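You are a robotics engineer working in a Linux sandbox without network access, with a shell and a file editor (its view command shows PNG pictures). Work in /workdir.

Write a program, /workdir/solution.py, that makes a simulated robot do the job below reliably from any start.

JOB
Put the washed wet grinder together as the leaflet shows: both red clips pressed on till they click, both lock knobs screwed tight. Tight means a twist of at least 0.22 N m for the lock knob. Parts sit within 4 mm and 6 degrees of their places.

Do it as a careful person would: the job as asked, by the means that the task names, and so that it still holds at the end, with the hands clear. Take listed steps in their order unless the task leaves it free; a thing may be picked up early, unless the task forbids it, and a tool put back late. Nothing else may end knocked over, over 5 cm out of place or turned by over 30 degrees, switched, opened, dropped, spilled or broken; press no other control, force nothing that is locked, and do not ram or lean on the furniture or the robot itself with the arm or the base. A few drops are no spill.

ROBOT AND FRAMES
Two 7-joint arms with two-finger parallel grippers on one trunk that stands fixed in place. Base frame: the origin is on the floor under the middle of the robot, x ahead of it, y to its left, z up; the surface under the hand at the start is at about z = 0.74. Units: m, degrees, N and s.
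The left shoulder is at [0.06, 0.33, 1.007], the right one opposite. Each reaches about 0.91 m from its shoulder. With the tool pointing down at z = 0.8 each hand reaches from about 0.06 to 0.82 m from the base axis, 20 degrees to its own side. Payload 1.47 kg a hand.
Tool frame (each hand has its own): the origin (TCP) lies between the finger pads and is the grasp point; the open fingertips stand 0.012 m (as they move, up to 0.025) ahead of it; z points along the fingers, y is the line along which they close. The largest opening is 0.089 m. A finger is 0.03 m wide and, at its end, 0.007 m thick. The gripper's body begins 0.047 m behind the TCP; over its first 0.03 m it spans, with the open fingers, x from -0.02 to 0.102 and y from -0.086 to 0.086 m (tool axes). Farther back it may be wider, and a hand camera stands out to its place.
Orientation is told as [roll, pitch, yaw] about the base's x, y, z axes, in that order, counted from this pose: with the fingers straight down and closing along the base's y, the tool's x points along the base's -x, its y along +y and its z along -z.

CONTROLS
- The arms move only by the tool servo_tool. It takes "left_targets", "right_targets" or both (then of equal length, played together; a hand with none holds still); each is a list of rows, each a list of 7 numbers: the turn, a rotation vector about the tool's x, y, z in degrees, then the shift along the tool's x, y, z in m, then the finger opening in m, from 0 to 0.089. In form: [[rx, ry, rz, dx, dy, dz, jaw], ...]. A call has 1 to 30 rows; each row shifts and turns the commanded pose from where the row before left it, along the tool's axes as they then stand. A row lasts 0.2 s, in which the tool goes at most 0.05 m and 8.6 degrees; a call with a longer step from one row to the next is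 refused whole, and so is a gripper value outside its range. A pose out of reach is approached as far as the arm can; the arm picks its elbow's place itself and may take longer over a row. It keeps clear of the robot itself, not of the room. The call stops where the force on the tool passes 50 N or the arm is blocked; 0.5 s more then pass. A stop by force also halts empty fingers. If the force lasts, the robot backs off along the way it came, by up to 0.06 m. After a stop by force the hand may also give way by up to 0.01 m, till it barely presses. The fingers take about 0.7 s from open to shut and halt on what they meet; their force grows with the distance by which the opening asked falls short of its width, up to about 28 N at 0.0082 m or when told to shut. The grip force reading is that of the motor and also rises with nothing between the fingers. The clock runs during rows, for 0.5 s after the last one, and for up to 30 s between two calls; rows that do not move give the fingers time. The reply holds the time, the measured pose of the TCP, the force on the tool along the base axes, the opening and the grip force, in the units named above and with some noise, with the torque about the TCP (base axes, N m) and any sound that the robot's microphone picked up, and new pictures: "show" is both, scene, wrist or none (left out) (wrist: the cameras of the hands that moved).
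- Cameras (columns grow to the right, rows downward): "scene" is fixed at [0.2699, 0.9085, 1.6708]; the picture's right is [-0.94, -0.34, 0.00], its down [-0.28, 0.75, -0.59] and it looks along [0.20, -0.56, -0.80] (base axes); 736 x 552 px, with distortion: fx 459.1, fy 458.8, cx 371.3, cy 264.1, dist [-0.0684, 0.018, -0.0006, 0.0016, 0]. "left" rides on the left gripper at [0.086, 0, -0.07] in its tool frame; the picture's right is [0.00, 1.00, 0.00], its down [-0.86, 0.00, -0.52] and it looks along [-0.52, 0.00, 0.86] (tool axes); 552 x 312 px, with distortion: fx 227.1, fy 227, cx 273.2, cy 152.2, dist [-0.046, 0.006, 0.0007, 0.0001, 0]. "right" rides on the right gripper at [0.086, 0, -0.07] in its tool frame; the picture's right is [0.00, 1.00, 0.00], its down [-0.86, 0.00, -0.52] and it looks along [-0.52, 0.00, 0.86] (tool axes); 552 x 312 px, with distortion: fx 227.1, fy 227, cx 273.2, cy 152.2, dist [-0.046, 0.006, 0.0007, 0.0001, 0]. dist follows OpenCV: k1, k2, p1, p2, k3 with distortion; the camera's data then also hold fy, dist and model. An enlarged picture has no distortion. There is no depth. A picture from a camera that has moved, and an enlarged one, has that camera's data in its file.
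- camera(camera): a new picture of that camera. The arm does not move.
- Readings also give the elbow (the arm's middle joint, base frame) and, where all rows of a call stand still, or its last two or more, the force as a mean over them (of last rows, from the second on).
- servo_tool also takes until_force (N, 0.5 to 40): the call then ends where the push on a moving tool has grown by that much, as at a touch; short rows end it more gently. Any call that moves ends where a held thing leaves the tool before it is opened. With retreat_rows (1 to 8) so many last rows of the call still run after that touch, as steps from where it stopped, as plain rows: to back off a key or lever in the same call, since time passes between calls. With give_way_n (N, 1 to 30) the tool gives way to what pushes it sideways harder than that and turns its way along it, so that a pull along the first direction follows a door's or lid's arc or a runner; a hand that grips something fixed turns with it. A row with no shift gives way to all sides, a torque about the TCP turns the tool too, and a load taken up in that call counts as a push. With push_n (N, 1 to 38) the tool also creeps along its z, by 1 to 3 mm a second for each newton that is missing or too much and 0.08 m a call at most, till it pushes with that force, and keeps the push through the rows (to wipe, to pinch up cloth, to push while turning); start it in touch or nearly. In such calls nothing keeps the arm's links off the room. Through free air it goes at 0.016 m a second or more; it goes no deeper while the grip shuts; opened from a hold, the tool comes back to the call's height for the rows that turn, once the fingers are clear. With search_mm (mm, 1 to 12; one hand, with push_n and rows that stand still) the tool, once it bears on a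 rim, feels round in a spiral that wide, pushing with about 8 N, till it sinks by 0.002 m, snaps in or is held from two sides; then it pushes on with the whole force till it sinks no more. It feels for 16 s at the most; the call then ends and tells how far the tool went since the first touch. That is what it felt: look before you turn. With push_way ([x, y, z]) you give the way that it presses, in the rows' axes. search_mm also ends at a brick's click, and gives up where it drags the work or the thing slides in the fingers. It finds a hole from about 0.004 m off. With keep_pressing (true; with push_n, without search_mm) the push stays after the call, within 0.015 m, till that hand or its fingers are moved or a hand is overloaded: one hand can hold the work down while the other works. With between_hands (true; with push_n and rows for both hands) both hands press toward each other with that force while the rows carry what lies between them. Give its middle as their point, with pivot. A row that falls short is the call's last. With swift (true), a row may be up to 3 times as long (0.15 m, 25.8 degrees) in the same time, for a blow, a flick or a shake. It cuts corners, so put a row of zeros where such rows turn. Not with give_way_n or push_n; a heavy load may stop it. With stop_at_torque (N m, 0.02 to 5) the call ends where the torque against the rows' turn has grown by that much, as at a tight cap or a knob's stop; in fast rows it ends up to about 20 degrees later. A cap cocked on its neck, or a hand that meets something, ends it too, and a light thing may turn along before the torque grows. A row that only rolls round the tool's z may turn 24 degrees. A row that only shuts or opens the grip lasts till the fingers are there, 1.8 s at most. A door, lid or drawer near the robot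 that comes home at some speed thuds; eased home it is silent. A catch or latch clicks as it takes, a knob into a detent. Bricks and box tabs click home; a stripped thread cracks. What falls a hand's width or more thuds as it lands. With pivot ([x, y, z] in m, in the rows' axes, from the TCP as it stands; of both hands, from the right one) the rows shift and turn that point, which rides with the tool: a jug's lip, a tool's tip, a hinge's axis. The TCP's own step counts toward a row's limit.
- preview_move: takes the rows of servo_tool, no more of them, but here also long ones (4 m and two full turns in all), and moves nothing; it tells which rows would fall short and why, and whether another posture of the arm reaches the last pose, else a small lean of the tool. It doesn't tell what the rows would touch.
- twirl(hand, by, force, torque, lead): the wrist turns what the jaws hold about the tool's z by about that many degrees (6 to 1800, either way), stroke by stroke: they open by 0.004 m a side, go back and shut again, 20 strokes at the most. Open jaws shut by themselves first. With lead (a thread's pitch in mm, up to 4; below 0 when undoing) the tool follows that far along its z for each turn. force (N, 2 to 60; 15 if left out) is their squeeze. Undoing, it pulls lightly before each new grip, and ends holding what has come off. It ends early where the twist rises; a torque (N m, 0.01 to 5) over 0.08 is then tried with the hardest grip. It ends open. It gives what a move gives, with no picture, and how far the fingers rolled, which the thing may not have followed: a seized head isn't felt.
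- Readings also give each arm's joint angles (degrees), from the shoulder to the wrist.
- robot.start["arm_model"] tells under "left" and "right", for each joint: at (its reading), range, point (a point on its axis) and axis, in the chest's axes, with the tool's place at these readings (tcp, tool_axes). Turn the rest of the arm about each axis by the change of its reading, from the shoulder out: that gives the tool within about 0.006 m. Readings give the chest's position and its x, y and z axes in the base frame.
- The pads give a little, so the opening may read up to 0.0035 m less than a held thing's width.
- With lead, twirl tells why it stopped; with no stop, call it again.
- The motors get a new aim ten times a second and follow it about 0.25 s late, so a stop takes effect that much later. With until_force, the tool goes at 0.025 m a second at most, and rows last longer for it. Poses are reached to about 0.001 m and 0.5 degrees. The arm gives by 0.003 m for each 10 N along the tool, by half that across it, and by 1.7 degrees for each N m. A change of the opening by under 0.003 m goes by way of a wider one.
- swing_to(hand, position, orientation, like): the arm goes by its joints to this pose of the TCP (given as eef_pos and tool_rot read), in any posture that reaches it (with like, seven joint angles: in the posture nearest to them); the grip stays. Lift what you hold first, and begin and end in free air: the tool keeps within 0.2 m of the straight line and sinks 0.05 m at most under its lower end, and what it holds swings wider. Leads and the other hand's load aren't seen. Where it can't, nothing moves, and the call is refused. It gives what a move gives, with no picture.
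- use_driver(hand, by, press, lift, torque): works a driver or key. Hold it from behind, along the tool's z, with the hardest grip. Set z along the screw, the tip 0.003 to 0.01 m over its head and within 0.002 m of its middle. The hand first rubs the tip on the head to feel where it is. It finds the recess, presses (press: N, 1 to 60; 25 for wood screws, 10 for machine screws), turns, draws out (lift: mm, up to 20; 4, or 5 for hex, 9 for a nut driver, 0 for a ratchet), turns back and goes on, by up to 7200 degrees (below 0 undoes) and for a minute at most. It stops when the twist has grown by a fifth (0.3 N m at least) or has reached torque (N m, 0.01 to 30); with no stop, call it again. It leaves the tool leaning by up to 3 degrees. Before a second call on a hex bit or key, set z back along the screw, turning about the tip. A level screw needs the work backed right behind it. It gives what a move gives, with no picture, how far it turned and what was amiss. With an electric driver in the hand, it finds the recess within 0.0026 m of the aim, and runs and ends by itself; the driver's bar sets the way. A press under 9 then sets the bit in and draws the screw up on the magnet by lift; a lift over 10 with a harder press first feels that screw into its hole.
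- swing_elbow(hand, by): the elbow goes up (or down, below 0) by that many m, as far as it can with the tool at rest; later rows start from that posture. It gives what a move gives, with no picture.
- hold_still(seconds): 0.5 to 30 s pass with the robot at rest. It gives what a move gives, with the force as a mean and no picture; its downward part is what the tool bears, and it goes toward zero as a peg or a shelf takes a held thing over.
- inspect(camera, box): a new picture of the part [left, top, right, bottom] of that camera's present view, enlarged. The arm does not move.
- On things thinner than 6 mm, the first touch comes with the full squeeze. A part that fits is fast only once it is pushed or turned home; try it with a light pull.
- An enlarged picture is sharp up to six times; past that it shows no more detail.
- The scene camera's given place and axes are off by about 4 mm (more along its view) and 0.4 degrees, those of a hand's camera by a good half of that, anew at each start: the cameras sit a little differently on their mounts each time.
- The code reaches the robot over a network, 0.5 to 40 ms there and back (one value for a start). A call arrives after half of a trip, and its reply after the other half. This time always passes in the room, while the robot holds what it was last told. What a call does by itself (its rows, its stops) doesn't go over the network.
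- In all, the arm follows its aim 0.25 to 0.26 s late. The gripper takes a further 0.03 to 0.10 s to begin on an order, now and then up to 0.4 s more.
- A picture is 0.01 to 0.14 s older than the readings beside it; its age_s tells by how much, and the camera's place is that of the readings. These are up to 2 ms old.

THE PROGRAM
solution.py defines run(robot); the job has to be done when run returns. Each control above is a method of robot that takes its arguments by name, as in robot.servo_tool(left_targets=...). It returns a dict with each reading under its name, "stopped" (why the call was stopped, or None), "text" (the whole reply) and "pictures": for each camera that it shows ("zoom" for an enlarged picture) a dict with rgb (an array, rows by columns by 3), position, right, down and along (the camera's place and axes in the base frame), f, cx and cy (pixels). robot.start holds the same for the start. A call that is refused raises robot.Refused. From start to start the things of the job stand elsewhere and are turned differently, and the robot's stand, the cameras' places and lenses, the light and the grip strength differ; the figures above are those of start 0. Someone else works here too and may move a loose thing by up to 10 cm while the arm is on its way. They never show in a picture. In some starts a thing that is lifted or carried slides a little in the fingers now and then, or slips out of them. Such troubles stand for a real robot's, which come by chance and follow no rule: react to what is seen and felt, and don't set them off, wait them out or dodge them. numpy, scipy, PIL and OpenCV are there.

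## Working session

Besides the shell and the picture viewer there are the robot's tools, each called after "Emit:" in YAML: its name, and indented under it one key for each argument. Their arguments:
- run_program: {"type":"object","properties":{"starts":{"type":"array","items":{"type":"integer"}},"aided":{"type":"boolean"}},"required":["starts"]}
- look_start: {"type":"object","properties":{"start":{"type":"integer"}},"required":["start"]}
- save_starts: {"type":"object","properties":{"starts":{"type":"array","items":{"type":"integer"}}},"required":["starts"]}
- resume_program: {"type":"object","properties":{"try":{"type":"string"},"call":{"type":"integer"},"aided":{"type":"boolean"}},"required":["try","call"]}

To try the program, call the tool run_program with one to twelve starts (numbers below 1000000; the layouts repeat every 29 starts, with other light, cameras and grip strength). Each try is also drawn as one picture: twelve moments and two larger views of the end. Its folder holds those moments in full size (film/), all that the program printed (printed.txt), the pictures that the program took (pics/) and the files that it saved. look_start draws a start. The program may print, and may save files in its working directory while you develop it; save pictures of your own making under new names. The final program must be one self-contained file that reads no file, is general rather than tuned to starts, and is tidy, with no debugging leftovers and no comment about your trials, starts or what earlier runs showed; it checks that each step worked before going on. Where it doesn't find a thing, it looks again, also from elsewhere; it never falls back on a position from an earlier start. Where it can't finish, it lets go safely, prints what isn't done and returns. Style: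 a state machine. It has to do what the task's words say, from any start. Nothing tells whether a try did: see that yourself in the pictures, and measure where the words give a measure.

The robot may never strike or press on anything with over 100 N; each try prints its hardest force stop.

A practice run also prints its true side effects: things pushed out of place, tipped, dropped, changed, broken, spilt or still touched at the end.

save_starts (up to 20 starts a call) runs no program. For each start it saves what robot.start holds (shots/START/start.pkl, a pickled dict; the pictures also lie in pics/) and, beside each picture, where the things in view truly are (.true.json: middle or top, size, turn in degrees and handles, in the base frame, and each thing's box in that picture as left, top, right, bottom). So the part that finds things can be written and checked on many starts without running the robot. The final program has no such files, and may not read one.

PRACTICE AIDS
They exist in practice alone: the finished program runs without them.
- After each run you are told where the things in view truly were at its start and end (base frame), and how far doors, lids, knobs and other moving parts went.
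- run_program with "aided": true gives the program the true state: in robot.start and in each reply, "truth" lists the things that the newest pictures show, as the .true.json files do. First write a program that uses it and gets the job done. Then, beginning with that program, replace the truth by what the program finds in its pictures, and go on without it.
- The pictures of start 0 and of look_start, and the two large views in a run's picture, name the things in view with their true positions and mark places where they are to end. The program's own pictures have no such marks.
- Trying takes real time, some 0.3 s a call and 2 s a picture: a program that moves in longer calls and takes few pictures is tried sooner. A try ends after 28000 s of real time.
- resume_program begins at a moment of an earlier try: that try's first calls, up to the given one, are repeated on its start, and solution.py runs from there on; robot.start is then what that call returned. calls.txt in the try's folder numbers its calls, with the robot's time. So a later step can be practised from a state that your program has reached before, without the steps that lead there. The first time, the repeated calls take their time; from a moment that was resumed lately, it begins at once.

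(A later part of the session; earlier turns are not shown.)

```bash
cd /workdir; ls; ls src dev runs; wc -l src/*.py dev/*.py; cat src/a_geom.py src/b_parts.py
```

```text
dev
pics
runs
shots
solution.py
src
start0
dev:
ba0.py
cal0_left.npy
cal0_right.npy
collect.py
det.py
detsum.py
dims.py
dims2.py
lib0.py
mont.py
mount0.pkl
mounts.pkl
off.py
plan_test.py

runs:
002_start0
003_start0
004_start0
005_start0
006_start0
007_start0
008_start0
009_start0
010_start1
011_start1
012_start0
012_start2
012_start3
012_start4
012_start5
012_start6
012_start7
013_start10
013_start11
013_start12
013_start13
013_start14
013_start8
013_start9

src:
a_geom.py
b_parts.py
c_vision.py
d_arm.py
e_bench.py
f_steps.py
  187 src/a_geom.py
  220 src/b_parts.py
  309 src/c_vision.py
  247 src/d_arm.py
  261 src/e_bench.py
   31 src/f_steps.py
   52 dev/ba0.py
   39 dev/collect.py
   25 dev/det.py
    6 dev/detsum.py
   58 dev/dims.py
   34 dev/dims2.py
   53 dev/lib0.py
   12 dev/mont.py
   32 dev/off.py
   26 dev/plan_test.py
 1592 total
import functools
import itertools
import math

import cv2
import numpy as np
from scipy.spatial.transform import Rotation

MM = 0.001
UP = np.array([0.0, 0.0, 1.0])
TOOL_DOWN = np.diag([-1.0, 1.0, -1.0])


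# ---------------------------------------------------------------- poses (4 x 4 matrices)

def pose(position=(0, 0, 0), axes=None):
    out = np.eye(4)
    out[:3, 3] = position
    if axes is not None:
        out[:3, :3] = axes
    return out


def shift(x=0.0, y=0.0, z=0.0):
    return pose((x, y, z))


def turn(axis, degrees):
    c, s = math.cos(math.radians(degrees)), math.sin(math.radians(degrees))
    i, j = {"x": (1, 2), "y": (2, 0), "z": (0, 1)}[axis]
    out = np.eye(4)
    out[i, i], out[i, j], out[j, i], out[j, j] = c, -s, s, c
    return out


def inverse(frame):
    return pose(-frame[:3, :3].T @ frame[:3, 3], frame[:3, :3].T)


def apply(frame, points):
    return np.asarray(points, float) @ frame[:3, :3].T + frame[:3, 3]


def rotation(vector):
    return cv2.Rodrigues(np.asarray(vector, float))[0]


def rotation_vector(axes):
    return Rotation.from_matrix(axes[:3, :3]).as_rotvec()


def angle_between(a, b):
    return math.degrees(math.acos(np.clip((np.trace(a[:3, :3].T @ b[:3, :3]) - 1) / 2, -1, 1)))


def distance(a, b):
    return float(np.linalg.norm(a[:3, 3] - b[:3, 3]))


def heading(frame):
    return math.degrees(math.atan2(frame[1, 0], frame[0, 0]))


def lean(frame):
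    return math.degrees(math.acos(np.clip(frame[2, 2], -1, 1)))


def wrap(degrees, period=360.0):
    return (degrees + period / 2) % period - period / 2


def unit(vectors):
    return vectors / np.maximum(np.linalg.norm(vectors, axis=-1, keepdims=True), 1e-12)


def raised(frame, height):
    return shift(z=height) @ frame


def cross(a, b):
    return a[..., [1, 2, 0]] * b[..., [2, 0, 1]] - a[..., [2, 0, 1]] * b[..., [1, 2, 0]]


def tool_pose(position, yaw=0.0, pitch=0.0, roll=0.0):
    return shift(*position) @ turn("z", yaw) @ turn("y", pitch) @ turn("x", roll) @ pose(axes=TOOL_DOWN)


# ---------------------------------------------------------------- shapes (built in mm, kept in m)

def circle(radius, x=0.0, y=0.0, count=48):
    angles = np.arange(count) * 2 * np.pi / count
    return np.c_[x + radius * np.cos(angles), y + radius * np.sin(angles)]


def rectangle(x0, x1, y0, y1, corner=0.0):
    (x0, x1), (y0, y1) = sorted((x0, x1)), sorted((y0, y1))
    corners = [(x1 - corner, y1 - corner), (x0 + corner, y1 - corner),
               (x0 + corner, y0 + corner), (x1 - corner, y0 + corner)]
    if not corner:
        return np.array(corners, float)
    arcs = np.radians(np.arange(4)[:, None] * 90 + np.linspace(0, 90, 6))
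    return np.concatenate([np.c_[x + corner * np.cos(a), y + corner * np.sin(a)] for (x, y), a in zip(corners, arcs)])


class Shape:
    """Convex solids, and samples of their edges: point, tangent, and the normals of the two faces."""

    def __init__(self, spacing):
        self.spacing = spacing * MM
        self.solids = []
        self.corners = []
        self.point, self.tangent, self.first, self.second = (np.zeros((0, 3)) for _ in range(4))
        self.sharp = np.zeros(0, bool)
        self.contrast = np.zeros(0)

    def add_edges(self, starts, ends, first, second):
        lengths = np.linalg.norm(ends - starts, axis=1)
        counts = np.maximum(1, np.round(lengths / self.spacing)).astype(int)
        edge = np.repeat(np.arange(len(starts)), counts)
        share = np.concatenate([(np.arange(n) + 0.5) / n for n in counts])[:, None]
        self.point = np.r_[self.point, starts[edge] + share * (ends - starts)[edge]]
        self.tangent = np.r_[self.tangent, unit(ends - starts)[edge]]
        self.first, self.second = np.r_[self.first, first[edge]], np.r_[self.second, second[edge]]
        self.sharp = np.r_[self.sharp, ((first * second).sum(1) < 0.8)[edge]]
        self.contrast = np.r_[self.contrast, np.zeros(len(edge))]

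    def loft(self, layers, frame=np.eye(4), edges=True):
        """A convex solid through (outline, height) layers, from the bottom up."""
        rings = [apply(frame, np.c_[outline, np.full(len(outline), z)] * MM) for outline, z in layers]
        cap = np.tile(frame[:3, 2], (len(rings[0]), 1))
        bands = [unit(np.cross(np.roll(a, -1, 0) - a, b - a)) for a, b in zip(rings, rings[1:])]
        normals = np.concatenate(bands + [-cap[:1], cap[:1]])
        anchors = np.concatenate(rings[:-1] + [rings[0][:1], rings[-1][:1]])
        self.solids.append((normals, (normals * anchors).sum(1)))
        self.corners.append(np.concatenate(rings))
        if edges:
            for ring, below, above in zip(rings, [-cap] + bands, bands + [cap]):
                self.add_edges(ring, np.roll(ring, -1, 0), below, above)
            for a, b, band in zip(rings, rings[1:], bands):
                self.add_edges(a, b, np.roll(band, 1, 0), band)
        return self

    def prism(self, outline, z0, z1, **options):
        return self.loft([(outline, z0), (outline, z1)], **options)

    def box(self, x0, x1, y0, y1, z0, z1, **options):
        return self.prism(rectangle(x0, x1, y0, y1), z0, z1, **options)

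    def mark(self, outline, z, contrast=0, facing=1.0):
        """A line on a flat face (a hole's rim, or paint); contrast is 1 where it is brighter outside."""
        ring = np.c_[outline, np.full(len(outline), z)] * MM
        normal = np.tile(UP * facing, (len(ring), 1))
        known = len(self.sharp)
        self.add_edges(ring, np.roll(ring, -1, 0), normal, normal)
        self.sharp[known:] = True
        self.contrast[known:] = contrast * facing
        return self

    def hides(self, points, eye, gap=0.4 * MM):
        """Which points lie in or behind a solid as seen from the eye (all in the shape's frame)."""
        rays = eye - points
        lengths = np.linalg.norm(rays, axis=1)
        rays = rays / lengths[:, None]
        hidden = np.zeros(len(points), bool)
        for normals, offsets in self.solids:
            room = offsets - 0.05 * MM - points @ normals.T
            slope = rays @ normals.T
            slope[np.abs(slope) < 1e-9] = 1e-9
            crossing = room / slope
            enter = np.where(slope < 0, crossing, gap).max(1)
            leave = np.where(slope > 0, crossing, np.inf).min(1)
            hidden |= (np.maximum(enter, gap) < leave) & (enter < lengths)
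        return hidden

    def holds(self, points, margin=0.0):
        """For each point, in how many solids (grown by the margin) it lies."""
        return sum(((points @ normals.T - offsets).max(1) < margin).astype(int) for normals, offsets in self.solids)

    def seen_edges(self, eye):
        """The samples that are a visible outline or crease from the eye."""
        rays = eye - self.point
        first, second = (self.first * rays).sum(1) > 0, (self.second * rays).sum(1) > 0
        index = np.flatnonzero((first != second) | (first & self.sharp))
        index = index[~self.hides(self.point[index], eye)]
        if len(self.solids) > 1:
            index = index[self.holds(self.point[index], 0.05 * MM) < 2]
        return index


# ---------------------------------------------------------------- the parts (mm, origin under the middle)

TABLE = 0.74
STUD_X, STUD_Y, STUD_TOP, TOWER_TOP = 172.0, 33.0, 248.0, 222.0
STONE_AXIS = shift(z=28 * MM) @ turn("y", 90)
WIPER_BLADE = shift(-1 * MM, 6 * MM) @ turn("z", -34)


def disc(radius, x=0.0, y=0.0):
    """A coarse outline round a circle, for clearance tests."""
    return circle(radius / math.cos(math.pi / 16), x, y, 16)


def square(half, x=0.0, y=0.0):
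    return rectangle(x - half, x + half, y - half, y + half)


def rounded_block(x0, x1, half_width, z0, z1, radius):
    layers = [(rectangle(x0, x1, -half_width, half_width, radius + 0.5), z0)]
    for angle in np.radians([0, 30, 60, 90]):
        inset = radius * (1 - math.cos(angle))
        outline = rectangle(x0 + inset, x1 - inset, inset - half_width, half_width - inset, radius + 0.5 - inset)
        layers.append((outline, z1 - radius * (1 - math.sin(angle))))
    return layers


def base_shapes():
    look = Shape(7).loft(rounded_block(-117, 209, 109, 66, 84, 4.8))
    look.loft(rounded_block(135.5, 207.5, 59.8, 84, TOWER_TOP, 7.5))
    look.mark(circle(102.2, count=96), 84.6, -1).mark(circle(104.95, count=96), 84.6, 1)
    look.spacing = 1.5 * MM
    look.loft([(square(7.05), 84), (square(7.05), 95.7), (square(5.5), 98)])
    bulk = Shape(8).box(-119, 213, -112, 112, 0, 84).box(135, 208, -60, 60, 84, TOWER_TOP).box(-7, 7, -7, 7, 84, 98)
    for y in (-STUD_Y, STUD_Y):
        stud, tip = circle(4, STUD_X, y, 16), circle(3, STUD_X, y, 16)
        look.loft([(stud, TOWER_TOP), (stud, STUD_TOP - 1.5), (tip, STUD_TOP)])
        bulk.prism(square(4, STUD_X, y), TOWER_TOP, STUD_TOP)
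    return look, bulk


def leaflet_shapes():
    look = Shape(10).box(-210, 210, 0, 0.5, 0, 297, frame=shift(z=5 * MM) @ turn("x", -29.5))
    return look, Shape(10).loft([(rectangle(-216, 216, -8, 200), 0), (rectangle(-216, 216, 130, 165), 272)])


def coupler_shapes():
    look = Shape(2).loft([(circle(28), 0), (circle(28), 11.7), (circle(25), 16)]).mark(square(7.4), 16, 1)
    return look, Shape(6).prism(disc(28), 0, 16)


def drum_shapes():
    look, bulk = Shape(7), Shape(10)
    look.mark(circle(99, count=96), 110, 1).mark(circle(102, count=96), 110, -1)
    look.spacing = 2 * MM
    look.loft([(circle(6, count=16), 24), (circle(6, count=16), 56), (circle(3.5, count=16), 60)])
    for angle in range(0, 360, 15):
        bulk.box(99.3, 102, -13.5, 13.5, 9, 110, frame=turn("z", angle))
    return look, bulk.prism(disc(100), 0, 24).prism(square(6), 24, 60)


def bush_shapes():
    return Shape(1.5).prism(circle(11), 0, 12).mark(circle(6.55), 12, 1), Shape(6).prism(disc(11), 0, 12)


def cradle_shapes():
    look, bulk = Shape(3), Shape(8)
    for side in (-1, 1):
        look.box(-85, 85, side * 27, side * 32.4, 0, 7.4).box(side * 73.5, side * 85, -27, 27, 0, 7.4)
        look.box(-7.9, 7.9, side * 12.8, side * 68, 0, 7.4)
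        peg = square(3.45, 0, side * 60)
        look.loft([(peg, 7.4), (peg, 31.8), (square(2.3, 0, side * 60), 34.3)])
        look.box(side * 82, side * 85, -4.5, 4.5, 7.4, 61.3).box(side * 73.5, side * 82, -4.5, 4.5, 7.4, 16)
        look.box(side * 9, side * 24.5, -4.6, 4.6, 5.5, 16)
        for x0, x1, z0, z1 in ((73.5, 85, 7.4, 61.3), (7, 24.5, 5.5, 39.8)):
            for y in (-1, 1):
                cheek, mouth = (rectangle(side * x0, side * x1, y * inner, y * 10.45) for inner in (4.6, 7))
                look.loft([(cheek, z0), (cheek, z1 - 4.4), (mouth, z1)])
        bulk.box(side * 73.5, side * 85, -10.5, 10.5, 0, 61.5).prism(square(4, 0, side * 60), 0, 34.5)
    look.prism(circle(13.5, count=24), 5.5, 39.8).prism(circle(10, count=24), 39.8, 101.5)
    look.spacing = 1.5 * MM
    tang = rectangle(-9, 9, -4, 4)
    look.loft([(tang, 101.5), (tang, 115), (rectangle(-7.2, 7.2, -2.1, 2.1), 118)])
    bulk.box(-85, 85, -32.5, 32.5, 0, 7.5).box(-8, 8, -68, 68, 0, 7.5).box(-24.5, 24.5, -13.5, 13.5, 0, 40)
    return look, bulk.prism(disc(10), 40, 118)


def stone_shapes():
    look = Shape(2).loft([(circle(27.3), -23), (circle(28), -22.3), (circle(28), 22.3), (circle(27.3), 23)], STONE_AXIS)
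    for z0, z1 in ((-32, -23), (23, 32)):
        look.prism(circle(4, count=12), z0, z1, frame=STONE_AXIS)
    return look, Shape(8).prism(disc(28), -23, 23, frame=STONE_AXIS).prism(square(4), -32, 32, frame=STONE_AXIS)


def clip_shapes():
    return Shape(1.2).box(-8.35, 8.35, -13.4, 13.4, 0, 17.5), Shape(6).box(-8.5, 8.5, -13.5, 13.5, 0, 18)


def wiper_shapes():
    return [Shape(spacing).box(-8.8, 8.8, -7.9, 7.9, 0, 44).box(-1.7, 1.7, 0, 29.3, 0, 34, frame=WIPER_BLADE)
            for spacing in (1.5, 6)]


def lid_shapes():
    look = Shape(7).mark(circle(104, count=96), 9.8).prism(circle(19.5), 9.8, 24).mark(circle(12), 24, 1)
    return look, Shape(10).prism(disc(104), 0, 10).prism(disc(20), 10, 24)


def arm_shapes():
    look = Shape(4).prism(rectangle(-21.6, 160, -19.9, 19.9, 8), 0, 13).prism(rectangle(148.2, 197.8, -53.6, 53.6, 10), 0, 13)
    look.spacing = 1.5 * MM
    look.mark(rectangle(-9.85, 9.85, -4.9, 4.9), 13, 1)
    for y in (-STUD_Y, STUD_Y):
        look.mark(circle(4.7, STUD_X, y, 20), 13, 1)
    return look, Shape(8).box(-22, 150, -20, 20, 0, 13).box(148, 198, -54, 54, 0, 13)


def knob_shapes():
    look = Shape(2).loft([(circle(15.7), 7), (circle(15.7), 21), (circle(15), 22)]).prism(circle(10), 0, 7)
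    return look, Shape(6).prism(disc(16.5), 0, 22)


def pedestal_shapes():
    shape = Shape(20).prism(disc(70), 0, 330)
    return shape, shape


class Kind:
    """A sort of part: `look` is its shape for the cameras, `bulk` for clearance; it repeats every `period` degrees.

    `tint` is its colour against the worktop: log ratios of brightness, red to green and blue to green."""

    def __init__(self, name, shapes, count, period, tint):
        self.name, self.count, self.period, self.tint = name, count, period, np.array(tint)
        self.look, self.bulk = shapes
        corners = np.concatenate(self.bulk.corners)
        self.low, self.high = corners.min(0), corners.max(0)
        self.middle = (self.low + self.high) / 2
        self.radius = float(np.linalg.norm((corners - self.middle)[:, :2], axis=1).max())
        self.box = np.array(list(itertools.product(*zip(self.low, self.high))))


BASE = Kind("grinder base", base_shapes(), 1, 360, (0.5, 0.0, 0.0))
LEAFLET = Kind("leaflet", leaflet_shapes(), 1, 360, (0.2, 0.0, 0.0))
COUPLER = Kind("black coupler", coupler_shapes(), 1, 90, (-0.65, 0.0, 0.04))
DRUM = Kind("grinder drum", drum_shapes(), 1, 0, (-0.65, 0.0, 0.0))
BUSH = Kind("white bush", bush_shapes(), 1, 0, (0.25, 0.0, 0.0))
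CRADLE = Kind("roller cradle", cradle_shapes(), 1, 180, (-0.45, -0.38, 0.45))
STONE = Kind("roller stone", stone_shapes(), 2, 180, (-0.4, 0.0, 0.02))
CLIP = Kind("red clip", clip_shapes(), 2, 180, (-0.4, 0.92, 0.0))
WIPER = Kind("green wiper", wiper_shapes(), 2, 360, (-0.55, -0.45, -0.27))
LID = Kind("drum lid", lid_shapes(), 1, 0, (-0.2, 0.0, 0.0))
ARM = Kind("lock arm", arm_shapes(), 1, 360, (0.45, 0.0, -0.03))
KNOB = Kind("lock knob", knob_shapes(), 2, 0, (-0.78, 0.0, 0.02))
PEDESTAL = Kind("arm pedestal", pedestal_shapes(), 2, 0, (0.5, 0.0, 0.0))
LARGE = (BASE, LEAFLET, DRUM, LID, ARM)
SMALL = (CRADLE, WIPER, CLIP, COUPLER, KNOB, STONE, BUSH)


class Thing:
    def __init__(self, kind, frame):
        self.kind, self.frame = kind, frame
        self.fitted = False
        self.in_hand = None

    @property
    def middle(self):
        return apply(self.frame, self.kind.middle)

    def gap(self, points, cap):
        """The least distance from any of the points to this thing, if under `cap`."""
        local = apply(inverse(self.frame), points)
        local = local[((local > self.kind.low - cap) & (local < self.kind.high + cap)).all(1)]
        if not len(local):
            return cap
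        return min(cap, *(float((local @ normals.T - offsets).max(1).min()) for normals, offsets in self.kind.bulk.solids))


# ---------------------------------------------------------------- the hand (tool frame)

def tip_reach(opening):
    """How far the fingertips stand ahead of the TCP; the linkage swings them forward as it shuts."""
    return math.sqrt(0.055 ** 2 - (0.0355 - (0.089 - opening) / 2) ** 2) - 0.030


def finger_shape(opening, grow=0.0):
    half, tip = opening / 2 / MM, tip_reach(opening) / MM
    knuckle_y = half + np.interp(opening, [0.02, 0.06, 0.089], [52, 47, 41.5])
    knuckle_z = tip - np.interp(opening, [0, 0.02, 0.06, 0.089], [61, 68, 77, 80])
    shape = Shape(5)
    for side in (-1, 1):
        shape.box(-15 - grow, 15 + grow, side * (half - grow), side * (half + 7 + grow), tip - 38, tip + grow)
        shape.box(-8 - grow, 8 + grow, side * (half + 7), side * (half + 14 + grow), tip - 40, tip - 9 + grow)
        shape.loft([(rectangle(-13, 13, side * (half + 3), side * knuckle_y), knuckle_z - 6),
                    (rectangle(-13, 13, side * (half + 3), side * knuckle_y), knuckle_z + 4),
                    (rectangle(-14, 14, side * (half + 3), side * (half + 19)), tip - 39)])
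    return shape


def palm_points():
    shape = Shape(7)
    for z0, z1 in ((-75, -47), (-103, -75), (-131, -103), (-160, -131)):
        shape.loft([(rectangle(np.interp(z, [-160, -47], [-38, -20]), np.interp(z, [-160, -47], [38, 29]), -52, 52), z)
                    for z in (z0, z1)])
    shape.box(-57, -32, -13, 13, -120, -82)
    camera = shift(92 * MM, 0, -83 * MM) @ turn("y", -31)
    shape.box(-13, 13, -13, 13, -13, 13, frame=camera).box(-72, -13, -5, 5, -5, 5, frame=camera)
    return shape.point


PALM = palm_points()


@functools.lru_cache(maxsize=None)
def hand_points(millimetres):
    """Points on the fingertips, and on the rest of the hand, at that opening."""
    points = finger_shape(millimetres * MM).point
    low = points[:, 2] > tip_reach(millimetres * MM) - 0.0385
    return points[low], np.r_[points[~low], PALM]
```

```bash
cd /workdir; cat src/c_vision.py src/d_arm.py
```

```text
# ---------------------------------------------------------------- pictures

NEAREST = 0.16
UPRIGHT = (np.eye(4),)


class View:
    """A picture with its camera; the mount's correction is shared by all views of that camera."""

    def __init__(self, picture, mount):
        self.rgb = picture["rgb"]
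        self.height, self.width = self.rgb.shape[:2]
        self.focal = float(picture["f"]), float(picture.get("fy", picture["f"]))
        self.centre = float(picture["cx"]), float(picture["cy"])
        self.lens = [float(value) for value in picture.get("dist", [0.0] * 5)]
        axes = np.c_[picture["right"], picture["down"], picture["along"]]
        self.stated = pose(picture["position"], Rotation.from_matrix(axes).as_matrix())
        self.mount = mount
        self.screens = []
        self.smoothed, self.fields = {}, {}

    @property
    def frame(self):
        return self.stated @ self.mount

    @property
    def eye(self):
        return self.frame[:3, 3]

    def pixel_size(self, point):
        return max(apply(inverse(self.frame), point)[2], 0.02) / self.focal[0]

    def pixels(self, x, y, z):
        z = np.maximum(z, 1e-3)
        x, y = x / z, y / z
        if any(self.lens):
            k1, k2, p1, p2, k3 = self.lens
            r2 = np.minimum(x * x + y * y, 4.0)
            gain = 1 + r2 * (k1 + r2 * (k2 + r2 * k3)) + 2 * (p1 * y + p2 * x)
            x, y = x * gain + p2 * r2, y * gain + p1 * r2
        return x * self.focal[0] + self.centre[0], y * self.focal[1] + self.centre[1]

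    def project(self, points):
        return np.stack(self.pixels(*np.moveaxis(apply(inverse(self.frame), points), -1, 0)), -1).clip(-9e3, 9e3)

    def ahead(self, points):
        return points[(points - self.eye) @ self.frame[:3, 2] > 0.01]

    def inside(self, pixels, border=2.0):
        return ((pixels >= border) & (pixels <= [self.width - 1 - border, self.height - 1 - border])).all(-1)

    def screened(self, points, screens=()):
        """Which points are hidden by the fingers or by other things."""
        hidden = np.zeros(len(points), bool)
        for shape, frame in itertools.chain(self.screens, screens):
            back = inverse(frame)
            hidden |= shape.hides(apply(back, points), apply(back, self.eye))
        return hidden

    def silhouette(self, placed):
        """The pixels that (shape, frame) pairs cover."""
        mask = np.zeros((self.height, self.width), np.uint8)
        for shape, frame in placed:
            for corners in shape.corners:
                points = self.ahead(apply(frame, corners))
                if len(points) > 2:
                    hull = cv2.convexHull(np.round(8 * self.project(points)).astype(np.int32))
                    cv2.fillConvexPoly(mask, hull, 1, shift=3)
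        return mask

    def image(self, blur):
        if blur not in self.smoothed:
            self.smoothed[blur] = cv2.GaussianBlur(self.rgb.astype(np.float32), (0, 0), blur)
        return self.smoothed[blur]

    def edge_field(self, scale):
        """The edges' directions (as doubled angles), spread over about `scale` pixels."""
        scale = 2 ** max(0, round(math.log2(scale)))
        if scale not in self.fields:
            image = np.log(self.image(0.5 * scale) + 20)
            across, down = (cv2.Sobel(image, cv2.CV_32F, *order) * scale / 8 for order in ((1, 0), (0, 1)))
            field = np.dstack([(across ** 2 - down ** 2).mean(2), (2 * across * down).mean(2)])
            field /= np.linalg.norm(field, axis=2, keepdims=True) + 0.035 ** 2
            self.fields[scale] = cv2.GaussianBlur(field, (0, 0), 0.6 * scale)
        return self.fields[scale]

    def edge_offsets(self, pixels, normals, contrast, reach):
        """Offset along each normal to the likeliest edge within about `reach` pixels, and its strength."""
        scale = 2 ** max(0, round(math.log2(reach / 3)))
        step = 0.5 * scale
        offsets = np.arange(-math.ceil(2.5 * reach / step) - 2, math.ceil(2.5 * reach / step) + 3) * step
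        along = np.c_[-normals[:, 1], normals[:, 0]] * scale
        line = pixels[:, None] + offsets[None, :, None] * normals[:, None]
        profile = sum(lookup(self.image(0.7 * scale), line + k * along[:, None]) for k in (-1.5, 0, 1.5)) / 3
        change = profile[:, 2:] - profile[:, :-2]
        slope = np.linalg.norm(change, axis=2) * (change.sum(2) * contrast[:, None] >= 0)
        level = cv2.blur(profile.mean(2), (7, 1))[:, 2:-2]
        left, middle, right = slope[:, :-2], slope[:, 1:-1], slope[:, 2:]
        strength = middle / (1.0 + 0.02 * level)
        merit = ((middle >= left) & (middle > right)) * strength / (strength + 3) * np.exp(
            -0.5 * (offsets[2:-2] / reach) ** 2)
        best = np.arange(len(pixels)), merit.argmax(1)
        bend = np.minimum(left[best] - 2 * middle[best] + right[best], -1e-6)
        fine = np.clip(0.5 * (left[best] - right[best]) / bend, -0.5, 0.5)
        return offsets[2:-2][best[1]] + fine * step, strength[best] * (merit[best] > 0)


def lookup(image, pixels, border=cv2.BORDER_REPLICATE):
    return cv2.remap(image, pixels.astype(np.float32), None, cv2.INTER_LINEAR, borderMode=border)


class Match:
    """The visible edges of a placed shape in one view."""

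    def __init__(self, view, shape, frame, screens=(), whole=False):
        self.view, self.shape = view, shape
        self.index = index = shape.seen_edges(apply(inverse(frame), view.eye))
        if not whole:
            points = apply(frame, shape.point[index])
            keep = view.inside(view.project(points), 4)
            self.index = index[keep][~view.screened(points[keep], screens)]
        self.share = len(self.index) / max(len(index), 1)
        self.move(frame)

    def move(self, frame):
        self.points = apply(frame, self.shape.point[self.index])
        self.pixels = self.view.project(self.points)
        ahead = self.points + 0.2 * MM * self.shape.tangent[self.index] @ frame[:3, :3].T
        along = unit(self.view.project(ahead) - self.pixels)
        self.normals = np.c_[-along[:, 1], along[:, 0]]
        self.grain = self.view.pixel_size(self.points.mean(0) if len(self.index) else frame[:3, 3])

    def equations(self, reach):
        """For each sample: the offset to the picture's edge, its weight, and how it follows a shift of the point."""
        reach = max(1.2, reach / self.grain)
        offset, strength = self.view.edge_offsets(self.pixels, self.normals, self.shape.contrast[self.index], reach)
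        weight = np.clip((strength - 0.6) / 2.0, 0, 1) / (1 + (offset / (0.7 * reach)) ** 2) ** 2
        gradient = np.stack([((self.view.project(self.points + step) - self.pixels) * self.normals).sum(1)
                             for step in np.eye(3) * 1e-5], 1) / 1e-5
        return offset, weight / (0.7 ** 2 + (0.35 * MM / self.grain) ** 2), gradient

    def agreement(self, field, columns, rows):
        """How well the picture's edges run like the shape's, for each row of places of the samples."""
        x, y = self.normals.T
        seen = cv2.remap(field, columns.astype(np.float32, copy=False), rows.astype(np.float32, copy=False),
                         cv2.INTER_LINEAR)
        return seen.reshape(len(seen), -1) @ np.float32([x * x - y * y, 2 * x * y]).T.ravel() / len(x)

    def quality(self):
        if len(self.index) < 8:
            return 0.0
        return float(self.agreement(self.view.edge_field(0.5 * MM / self.grain), *self.pixels.T[:, None])[0])


def spread(x, y, z, about_x, about_y, about_z):
    """How unsure a pose is: mm along and degrees about three axes."""
    return np.r_[np.array([x, y, z]) * MM, np.radians([about_x, about_y, about_z])] + 1e-7


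def fit(shape, start, views, unsure, reach, screens=(), about=None, mount_unsure=None):
    """Move a shape from `start` till its edges lie on the pictures'; `unsure` is told in the frame `about`.

    With `mount_unsure`, the camera's mount is corrected along the way."""
    about = pose(start[:3, 3]) if about is None else about
    prior = 1 / np.r_[unsure, spread(0, 0, 0, 0, 0, 0) if mount_unsure is None else mount_unsure] ** 2
    mount, mount_start = views[0].mount, views[0].mount.copy()
    state, frame = np.zeros(12), start
    for count, width in enumerate(np.r_[np.geomspace(reach, 0.35 * MM, 8), 0.35 * MM]):
        if count % 3 == 0:
            matches = [match for view in views if len((match := Match(view, shape, frame, screens)).index) > 3]
        normal, pull = np.diag(prior), -prior * state
        for match in matches:
            match.move(frame)
            offset, weight, gradient = match.equations(width)
            rows = np.hstack([sign * np.c_[gradient @ at[:3, :3], cross(match.points - at[:3, 3], gradient) @ at[:3, :3]]
                              for sign, at in ((1, about @ shift(*state[:3])), (-1, match.view.frame))])
            normal, pull = normal + rows.T @ (rows * weight[:, None]), pull + rows.T @ (weight * offset)
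        state += np.linalg.solve(normal, pull)
        frame = about @ pose(state[:3], rotation(state[3:6])) @ inverse(about) @ start
        if mount_unsure is not None:
            mount[:] = mount_start @ pose(state[6:9], rotation(state[9:]))
    return frame


def grid(half, step):
    """Level offsets within a square."""
    line = np.arange(-math.ceil(half / step), math.ceil(half / step) + 1) * step
    return np.stack(np.meshgrid(line, line, [0.0], indexing="ij"), -1)[:, :, 0]


def sweep_edges(view, shape, frames, offsets, step, covered):
    """For each frame, the offset at which the shape's edges agree best with the picture: (score, frame), best first."""
    field = view.edge_field(step / view.pixel_size(frames[0][:3, 3])) * (1 - covered)[..., None]
    shifts = np.ascontiguousarray((offsets @ view.frame[:3, :3]).T[..., None], np.float32)
    found = []
    for frame in frames:
        match = Match(view, shape, frame, whole=True)
        match.index = match.index[np.linspace(0, len(match.index) - 1, 40).astype(int)]
        match.move(frame)
        local = np.ascontiguousarray(apply(inverse(view.frame), match.points).T[:, None], np.float32)
        scores = match.agreement(field, *view.pixels(*(local + shifts)))
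        found.append((float(scores.max()), shift(*offsets[scores.argmax()]) @ frame))
    return sorted(found, key=lambda item: -item[0])


def tints(colours):
    logs = np.log(np.asarray(colours, np.float32) + 8)
    return np.stack([logs.mean(-1), logs[..., 0] - logs[..., 1], logs[..., 2] - logs[..., 1]], -1)


def tint_misfit(view, kind, frame, covered):
    """How far the colour within the part's outline is from its own, in units of the usual scatter."""
    outline = view.silhouette([(kind.bulk if kind in (DRUM, LID) else kind.look, frame)])
    width = max(1, round(2 * MM / view.pixel_size(frame[:3, 3])))
    inner, near, far = (change(outline, np.ones((2 * steps * width + 1,) * 2, np.uint8))
                        for change, steps in ((cv2.erode, 1), (cv2.dilate, 2), (cv2.dilate, 9)))
    inner, around = inner > covered, (far > near) > covered
    if inner.sum() < 3 or around.sum() < 3:
        return 9.0
    seen = tints(np.percentile(view.rgb[inner], 75 if kind is BUSH else 50, 0)) - tints(np.median(view.rgb[around], 0))
    colourful = np.linalg.norm(kind.tint[1:])
    return float(np.linalg.norm((seen - kind.tint) / [0.25, *[0.06 + 0.25 * colourful] * 2]))


def blobs(view, kind, centre, half, covered, count):
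    """Places near the centre, at its height, that stand out from their surroundings in the part's colour."""
    places = centre + grid(half, 2.5 * MM)
    pixels = view.project(places)
    free = lookup(1 - covered, pixels, cv2.BORDER_CONSTANT).astype(np.float32)
    free *= places[..., 0] > NEAREST
    colours = lookup(view.image(0.7), pixels)
    colours = tints(cv2.dilate(colours, np.ones((3, 3))) if kind.tint[0] > 0 else colours) * free[..., None]
    size = min(kind.radius, 0.05) / (2.5 * MM)
    weight = cv2.GaussianBlur(free, (0, 0), 0.4 * size)
    colours = cv2.GaussianBlur(colours, (0, 0), 0.4 * size) / (weight[..., None] + 1e-3) * np.float32([1, 3, 3])
    way, merits = unit(kind.tint * [1, 3, 3]), []
    for step in np.round(circle(1.5 * size * (1.5 if kind is CRADLE else 1), count=8)).astype(int):
        contrast = colours - np.roll(colours, step, (0, 1))
        along = contrast @ way
        merit = along - 0.6 * np.linalg.norm(contrast - along[..., None] * way, axis=2)
        merits.append(np.where(np.roll(weight, step, (0, 1)) > 0.3, merit, 0.3 * (kind.tint * [1, 3, 3]) @ way))
    merit = np.sort(merits, 0)[1:4].mean(0) * (free > 0.5)
    peaks = (merit == cv2.dilate(merit, np.ones((2 * int(size) + 1,) * 2))) & (merit > 0.12 * (kind.tint * [1, 3, 3]) @ way)
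    return places[peaks][np.argsort(-merit[peaks])[:count]]


class Sighting:
    """A guess at a part's pose, fitted to a view and marked by how well the view bears it out."""

    def __init__(self, view, kind, frame, reach, screens):
        self.view, self.kind = view, kind
        pivot = pose(apply(frame, kind.middle))
        self.frame = fit(kind.look, frame, [view], spread(8, 8, 0, 0, 0, 10), reach, screens, pivot)
        match = Match(view, kind.look, self.frame, screens)
        self.share, self.quality = match.share, match.quality()
        self.misfit = tint_misfit(view, kind, self.frame, view.silhouette(screens + view.screens))
        self.score = self.quality - 0.1 * max(0.0, self.misfit - 1.5) - 0.5 * max(0.0, 0.8 - self.share)


def turned(kind, place, angles, rest=UPRIGHT[0]):
    """Poses of a part with its middle over the place, which is on the surface that it rests on."""
    middle = apply(rest, kind.middle) * [1, 1, 0]
    return [shift(*place) @ turn("z", angle) @ shift(*-middle) @ rest for angle in angles]


def distinct(found, count):
    """The best of the (score, frame) pairs that are turned well apart."""
    kept = []
    for score, frame in found:
        if score > max(0.12, 0.6 * found[0][0]) and all(angle_between(frame, other) > 25 for other in kept):
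            kept.append(frame)
    return kept[:count]


def sight_near(view, kind, place, half, screens, rests=UPRIGHT):
    """The likeliest poses of a part that rests within `half` of the place."""
    covered = view.silhouette(screens + view.screens)
    step = max(2 * MM, kind.radius / 20, half / 8)
    angles = np.arange(0, kind.period or 1, 1.3 * math.degrees(step / kind.radius))
    frames = [frame for rest in rests
              for frame in turned(kind, place, angles if rest[2, 2] ** 2 > 0.9 else np.arange(0, 360, 12), rest)]
    found = sweep_edges(view, kind.look, frames, grid(half, step).reshape(-1, 3), step, covered)
    return best_first([Sighting(view, kind, frame, step, screens) for frame in distinct(found, 2 + len(rests))])


def sightings(view, kind, centre, half, screens, rests=UPRIGHT):
    """The likeliest poses of parts of a kind that rest within `half` of the centre, at the centre's height."""
    covered = view.silhouette(screens + view.screens)
    if kind in SMALL:
        height = UP * min(kind.middle[2], 0.02)
        return best_first([sighting for place in blobs(view, kind, centre + height, half, covered, kind.count + 4)
                           for sighting in sight_near(view, kind, place - height, max(0.008, 0.4 * kind.radius),
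                                                      screens, rests)[:1]])
    step = 10 * MM
    offsets = grid(half, step).reshape(-1, 3)
    offsets = offsets[view.inside(view.project(centre + offsets), -20) & (centre[0] + offsets[:, 0] > NEAREST)]
    angles = np.arange(-130, -50, 4) if kind is LEAFLET else np.arange(0, kind.period or 1, 15 if kind is BASE else 8)
    found = []
    for frame in distinct(sweep_edges(view, kind.look, turned(kind, centre, angles), offsets, step, covered), 2):
        frames = [frame @ turn("z", angle) for angle in (np.arange(-12, 13, 2) if kind.period else [0])]
        frame = sweep_edges(view, kind.look, frames, grid(0.02, 4 * MM).reshape(-1, 3), 4 * MM, covered)[0][1]
        found.append(Sighting(view, kind, frame, 4 * MM, screens))
    return best_first(found)


def best_first(found):
    return sorted(found, key=lambda sighting: -sighting.score)


# ---------------------------------------------------------------- the arms

WIDE = 0.089
CAMERA = pose((0.0856, 0, -0.07), np.array([[0, 1, 0], [-0.8558, 0, -0.5173], [-0.5173, 0, 0.8558]]).T)


class Halted(Exception):
    """A move ended early."""


class Hand:
    """One arm: its readings, its kinematics and its moves."""

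    def __init__(self, rig, side):
        self.rig, self.side = rig, side
        start = rig.robot.start
        model = start["arm_model"][side]
        chest = pose(start["chest position"], np.array(start["chest axes"]).T)
        self.home = np.radians(model["at"])
        self.limits = np.radians(model["range"])
        self.pivots = apply(chest, model["point"])
        self.axes = unit(np.array(model["axis"]) @ chest[:3, :3].T)
        self.crosses = np.array([np.cross(np.eye(3), axis) for axis in self.axes])
        self.rest = chest @ pose(model["tcp"], Rotation.from_matrix(np.array(model["tool_axes"]).T).as_matrix())
        self.shoulder = self.pivots[1]
        self.mount = np.eye(4)
        self.jaw = WIDE
        self.bias = np.zeros(3)
        self.load = None
        self.park = tool_pose((0.36, math.copysign(0.44, self.shoulder[1]), TABLE + 0.36), 180)
        self.lens = self.as_view(start["pictures"][side])

    # readings

    def reading(self, name):
        return self.rig.reply[f"{self.side}_{name}"]

    @property
    def tool(self):
        roll, pitch, yaw = self.reading("tool_rot")
        return tool_pose(self.reading("eef_pos") + self.bias, yaw, pitch, roll)

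    @property
    def joints(self):
        return np.radians(self.reading("joint angles"))

    @property
    def width(self):
        return self.reading("grip_width")

    @property
    def force(self):
        return np.array(self.reading("contact_force"))

    # kinematics

    def chain(self, joints):
        """The joints' pivots and axes, and the tool's pose."""
        change = (joints - self.home)[:, None, None]
        turns = np.eye(3) + np.sin(change) * self.crosses + (1 - np.cos(change)) * self.crosses @ self.crosses
        axes, offset = np.eye(3), np.zeros(3)
        pivots, directions = np.zeros((7, 3)), np.zeros((7, 3))
        for i in range(7):
            pivots[i], directions[i] = axes @ self.pivots[i] + offset, axes @ self.axes[i]
            axes = axes @ turns[i]
            offset = pivots[i] - axes @ self.pivots[i]
        return pivots, directions, pose(offset, axes) @ self.rest

    def first_guess(self, goal):
        x, y, _ = goal[:3, 3] - self.shoulder
        joints = np.array([math.atan2(y, x) * self.axes[0, 2], 0.3, 0.0, 1.2, 0.0, 0.9, 0.0])
        _, axes, tool = self.chain(joints)
        joints[6] = math.atan2(np.cross(tool[:3, 0], goal[:3, 0]) @ axes[6], tool[:3, 0] @ goal[:3, 0])
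        return joints

    def solve(self, goal, joints, level_elbow=False):
        """The joint angles for a tool pose that are nearest to those given, or None."""
        joints = joints.copy()
        for count in range(30):
            pivots, axes, tool = self.chain(joints)
            error = np.r_[goal[:3, 3] - tool[:3, 3], 0.25 * cv2.Rodrigues(goal[:3, :3] @ tool[:3, :3].T)[0][:, 0]]
            jacobian = np.c_[cross(axes, tool[:3, 3] - pivots), 0.25 * axes].T
            back = jacobian.T @ np.linalg.inv(jacobian @ jacobian.T + 1e-4 * np.eye(6))
            untwist = -joints[2] * np.eye(7)[2] * (level_elbow and count < 15)
            swivel = untwist - back @ (jacobian @ untwist)
            if np.linalg.norm(error) < 1e-3 and np.abs(swivel).max() < 0.02:
                free = (joints[:6] > self.limits[:6, 0] + 0.1) & (joints[:6] < self.limits[:6, 1] - 0.1)
                return joints if free.all() and np.linalg.norm(pivots[5] - self.shoulder) < 0.645 else None
            step = back @ error + swivel
            joints += step * min(1.0, 0.5 / np.abs(step).max())
        return None

    def posture(self, goal):
        """Joint angles for a tool pose with the elbow up, or None."""
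        x, y, z = goal[:3, 3] - 0.247 * goal[:3, 2] - self.shoulder
        if math.hypot(x, y, z) > 0.73:
            return None
        joints = np.array([math.atan2(y, x) * self.axes[0, 2], 0.3, 0.0, 1.2, 0.0, 0.9, 0.0])
        _, axes, tool = self.chain(joints)
        joints[6] = math.atan2(cross(tool[:3, 0], goal[:3, 0]) @ axes[6], tool[:3, 0] @ goal[:3, 0])
        joints = self.solve(goal, joints, level_elbow=True)
        if joints is None:
            return None
        joints[6] = wrap(joints[6], 2 * np.pi)
        return joints if abs(joints[6]) < math.radians(160) else None

    def links(self, joints):
        """Points along the middle of the arm, from the elbow to the gripper."""
        pivots, axes, tool = self.chain(joints)
        knee = apply(tool, [0, 0, -0.247])
        lines = [(pivots[2], pivots[3], 2), (pivots[3], pivots[5], 10), (pivots[5], knee, 3),
                 (knee, apply(tool, [0, 0, -0.19]), 3), (pivots[5] - 0.03 * axes[5], pivots[5] + 0.03 * axes[5], 2)]
        return np.concatenate([np.linspace(a, b, count) for a, b, count in lines])

    def outline(self, joints):
        """Like links, with the gripper and its camera."""
        gripper = [[0, 0, -0.12], [0, 0.035, -0.05], [0, -0.035, -0.05], [0, 0, -0.02], [0.055, 0, -0.09]]
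        return np.r_[self.links(joints), apply(self.chain(joints)[2], gripper)]

    def sweep(self, goal, goal_joints, bulge=0.0):
        """Poses from the present one to the goal, round the shoulder, the wrist turning the way its range allows."""
        ends = []
        for frame, joints in ((self.tool, self.joints), (goal, goal_joints)):
            x, y, z = frame[:3, 3] - self.shoulder
            yaw, pitch, roll = Rotation.from_matrix(frame[:3, :3] @ TOOL_DOWN).as_euler("ZYX", degrees=True)
            pivots = self.chain(joints)[0]
            forearm = pivots[5] - pivots[3]
            spin = math.degrees(math.atan2(forearm[1], forearm[0]) + joints[6] * self.axes[6, 2]) + 180
            ends.append(np.array([math.hypot(x, y), math.atan2(y, x), z, spin + wrap(yaw - spin), pitch, roll]))
        first, change = ends[0], ends[1] - ends[0]
        length = math.hypot(change[0], (first[0] + change[0] / 2) * change[1], change[2], 2 * bulge)
        poses = []
        for share in np.linspace(0, 1, 2 + int(max(length / 0.02, np.abs(change[3:]).sum() / 10))):
            radius, bearing, z, *angles = first + share * change
            radius += bulge * math.sin(math.pi * share)
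            poses.append(tool_pose(self.shoulder + [radius * math.cos(bearing), radius * math.sin(bearing), z], *angles))
        return poses

    # moves

    def servo(self, rows, **options):
        rows = [[float(value) for value in row] for row in rows]
        return self.rig.call("servo_tool", **{f"{self.side}_targets": rows}, **options)

    def rows_along(self, poses, pace, spin=8.0):
        """Rows through the poses from the present one; `pace` is the longest step, eased at both ends."""
        poses = [self.tool] + list(poses)
        costs = [max(distance(a, b) / pace, angle_between(a, b) / spin, 1e-6) for a, b in zip(poses, poses[1:])]
        marks = np.r_[0, np.cumsum(costs)]
        steps = np.ones(max(1, math.ceil(marks[-1])))
        if pace > 0.012 and len(steps) > 1:
            steps = np.r_[0.5, np.ones(max(0, math.ceil(marks[-1] - 1.25))), 0.55, 0.2]
        rows, last = [], poses[0]
        for mark in np.cumsum(steps) / steps.sum() * marks[-1]:
            i = min(int(np.searchsorted(marks, mark)), len(poses) - 1)
            a, b, share = poses[i - 1], poses[i], (mark - marks[i - 1]) / costs[i - 1]
            swing = rotation(share * rotation_vector(inverse(a) @ b))
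            here = pose(a[:3, 3] + share * (b[:3, 3] - a[:3, 3]), a[:3, :3] @ swing)
            step, last = inverse(last) @ here, here
            rows.append([*np.degrees(rotation_vector(step)), *step[:3, 3], self.jaw])
        return rows

    def follow(self, poses, pace=0.045, spin=8.0, **options):
        """Go through the poses; tells why the move ended early, or None."""
        rows = self.rows_along(poses, pace, spin)
        for first in range(0, len(rows), 30):
            stopped = self.servo(rows[first:first + 30], **options)["stopped"]
            if stopped:
                return stopped
        return None

    def go(self, poses, pace=0.045, spin=8.0, **options):
        stopped = self.follow(poses, pace, spin, **options)
        if stopped:
            raise Halted(stopped)

    def settle(self, goal, within=0.6 * MM, tries=5):
        """Nudge the tool until the reading agrees with the goal."""
        for _ in range(tries):
            error = (goal[:3, 3] - self.tool[:3, 3]) * [1, 1, 0.6]
            if np.linalg.norm(error) < within and angle_between(goal, self.tool) < 0.4:
                return
            self.go([goal], 0.01)

    def wait(self, rows=2):
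        """Stand still; the force is then a mean."""
        self.servo([[0] * 6 + [self.jaw]] * rows)

    def raise_elbow(self):
        level = self.posture(self.tool)
        if level is None or np.linalg.norm(self.chain(level)[0][3] - self.chain(self.joints)[0][3]) > 0.03:
            self.rig.call("swing_elbow", hand=self.side, by=0.15)

    def set_jaw(self, opening):
        self.jaw = float(np.clip(opening, 0, WIDE))
        return self.servo([[0] * 6 + [self.jaw]])

    # the camera

    def aim(self, point, range_, yaw, pitch):
        """The tool pose from which the camera looks straight at the point."""
        frame = tool_pose((0, 0, 0), yaw, pitch)
        return shift(*(point - apply(frame @ CAMERA, [0, 0, range_]))) @ frame

    def as_view(self, picture):
        view = View(picture, self.mount)
        view.tool = view.stated @ inverse(CAMERA)
        self.bias = self.bias + view.tool[:3, 3] - self.tool[:3, 3]
        view.screens = [(finger_shape(self.width, 1.2), view.tool)]
        return view

    def picture(self):
        return self.as_view(self.rig.call("camera", camera=self.side)["pictures"][self.side])

    def close_up(self, points):
        """An enlarged picture of the points, or None if they are out of view."""
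        lens = self.lens
        local = apply(inverse(self.tool @ CAMERA @ self.mount), points)
        pixels = np.stack(lens.pixels(*local[local[:, 2] > 0.02].T), -1)
        if not len(pixels):
            return None
        size = np.array([lens.width, lens.height])
        low, high = np.clip(pixels.min(0), 0, size), np.clip(pixels.max(0), 0, size)
        if (high - low).min() < 3:
            return None
        half = size / 2 * np.clip(((high - low) / size).max(), 1 / 6, 1)
        centre = np.clip((low + high) / 2, half, size - half)
        box = [int(value) for value in np.round(np.r_[centre - half, centre + half])]
        return self.as_view(self.rig.call("inspect", camera=self.side, box=box)["pictures"]["zoom"])


class Rig:
    """The robot, with its latest readings."""

    def __init__(self, robot):
        self.robot, self.reply = robot, robot.start
        self.hands = self.left, self.right = Hand(self, "left"), Hand(self, "right")

    def other(self, hand):
        return self.right if hand is self.left else self.left

    def call(self, control, **arguments):
        reply = getattr(self.robot, control)(**arguments)
        self.reply = {**self.reply, **reply}
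        return reply
```

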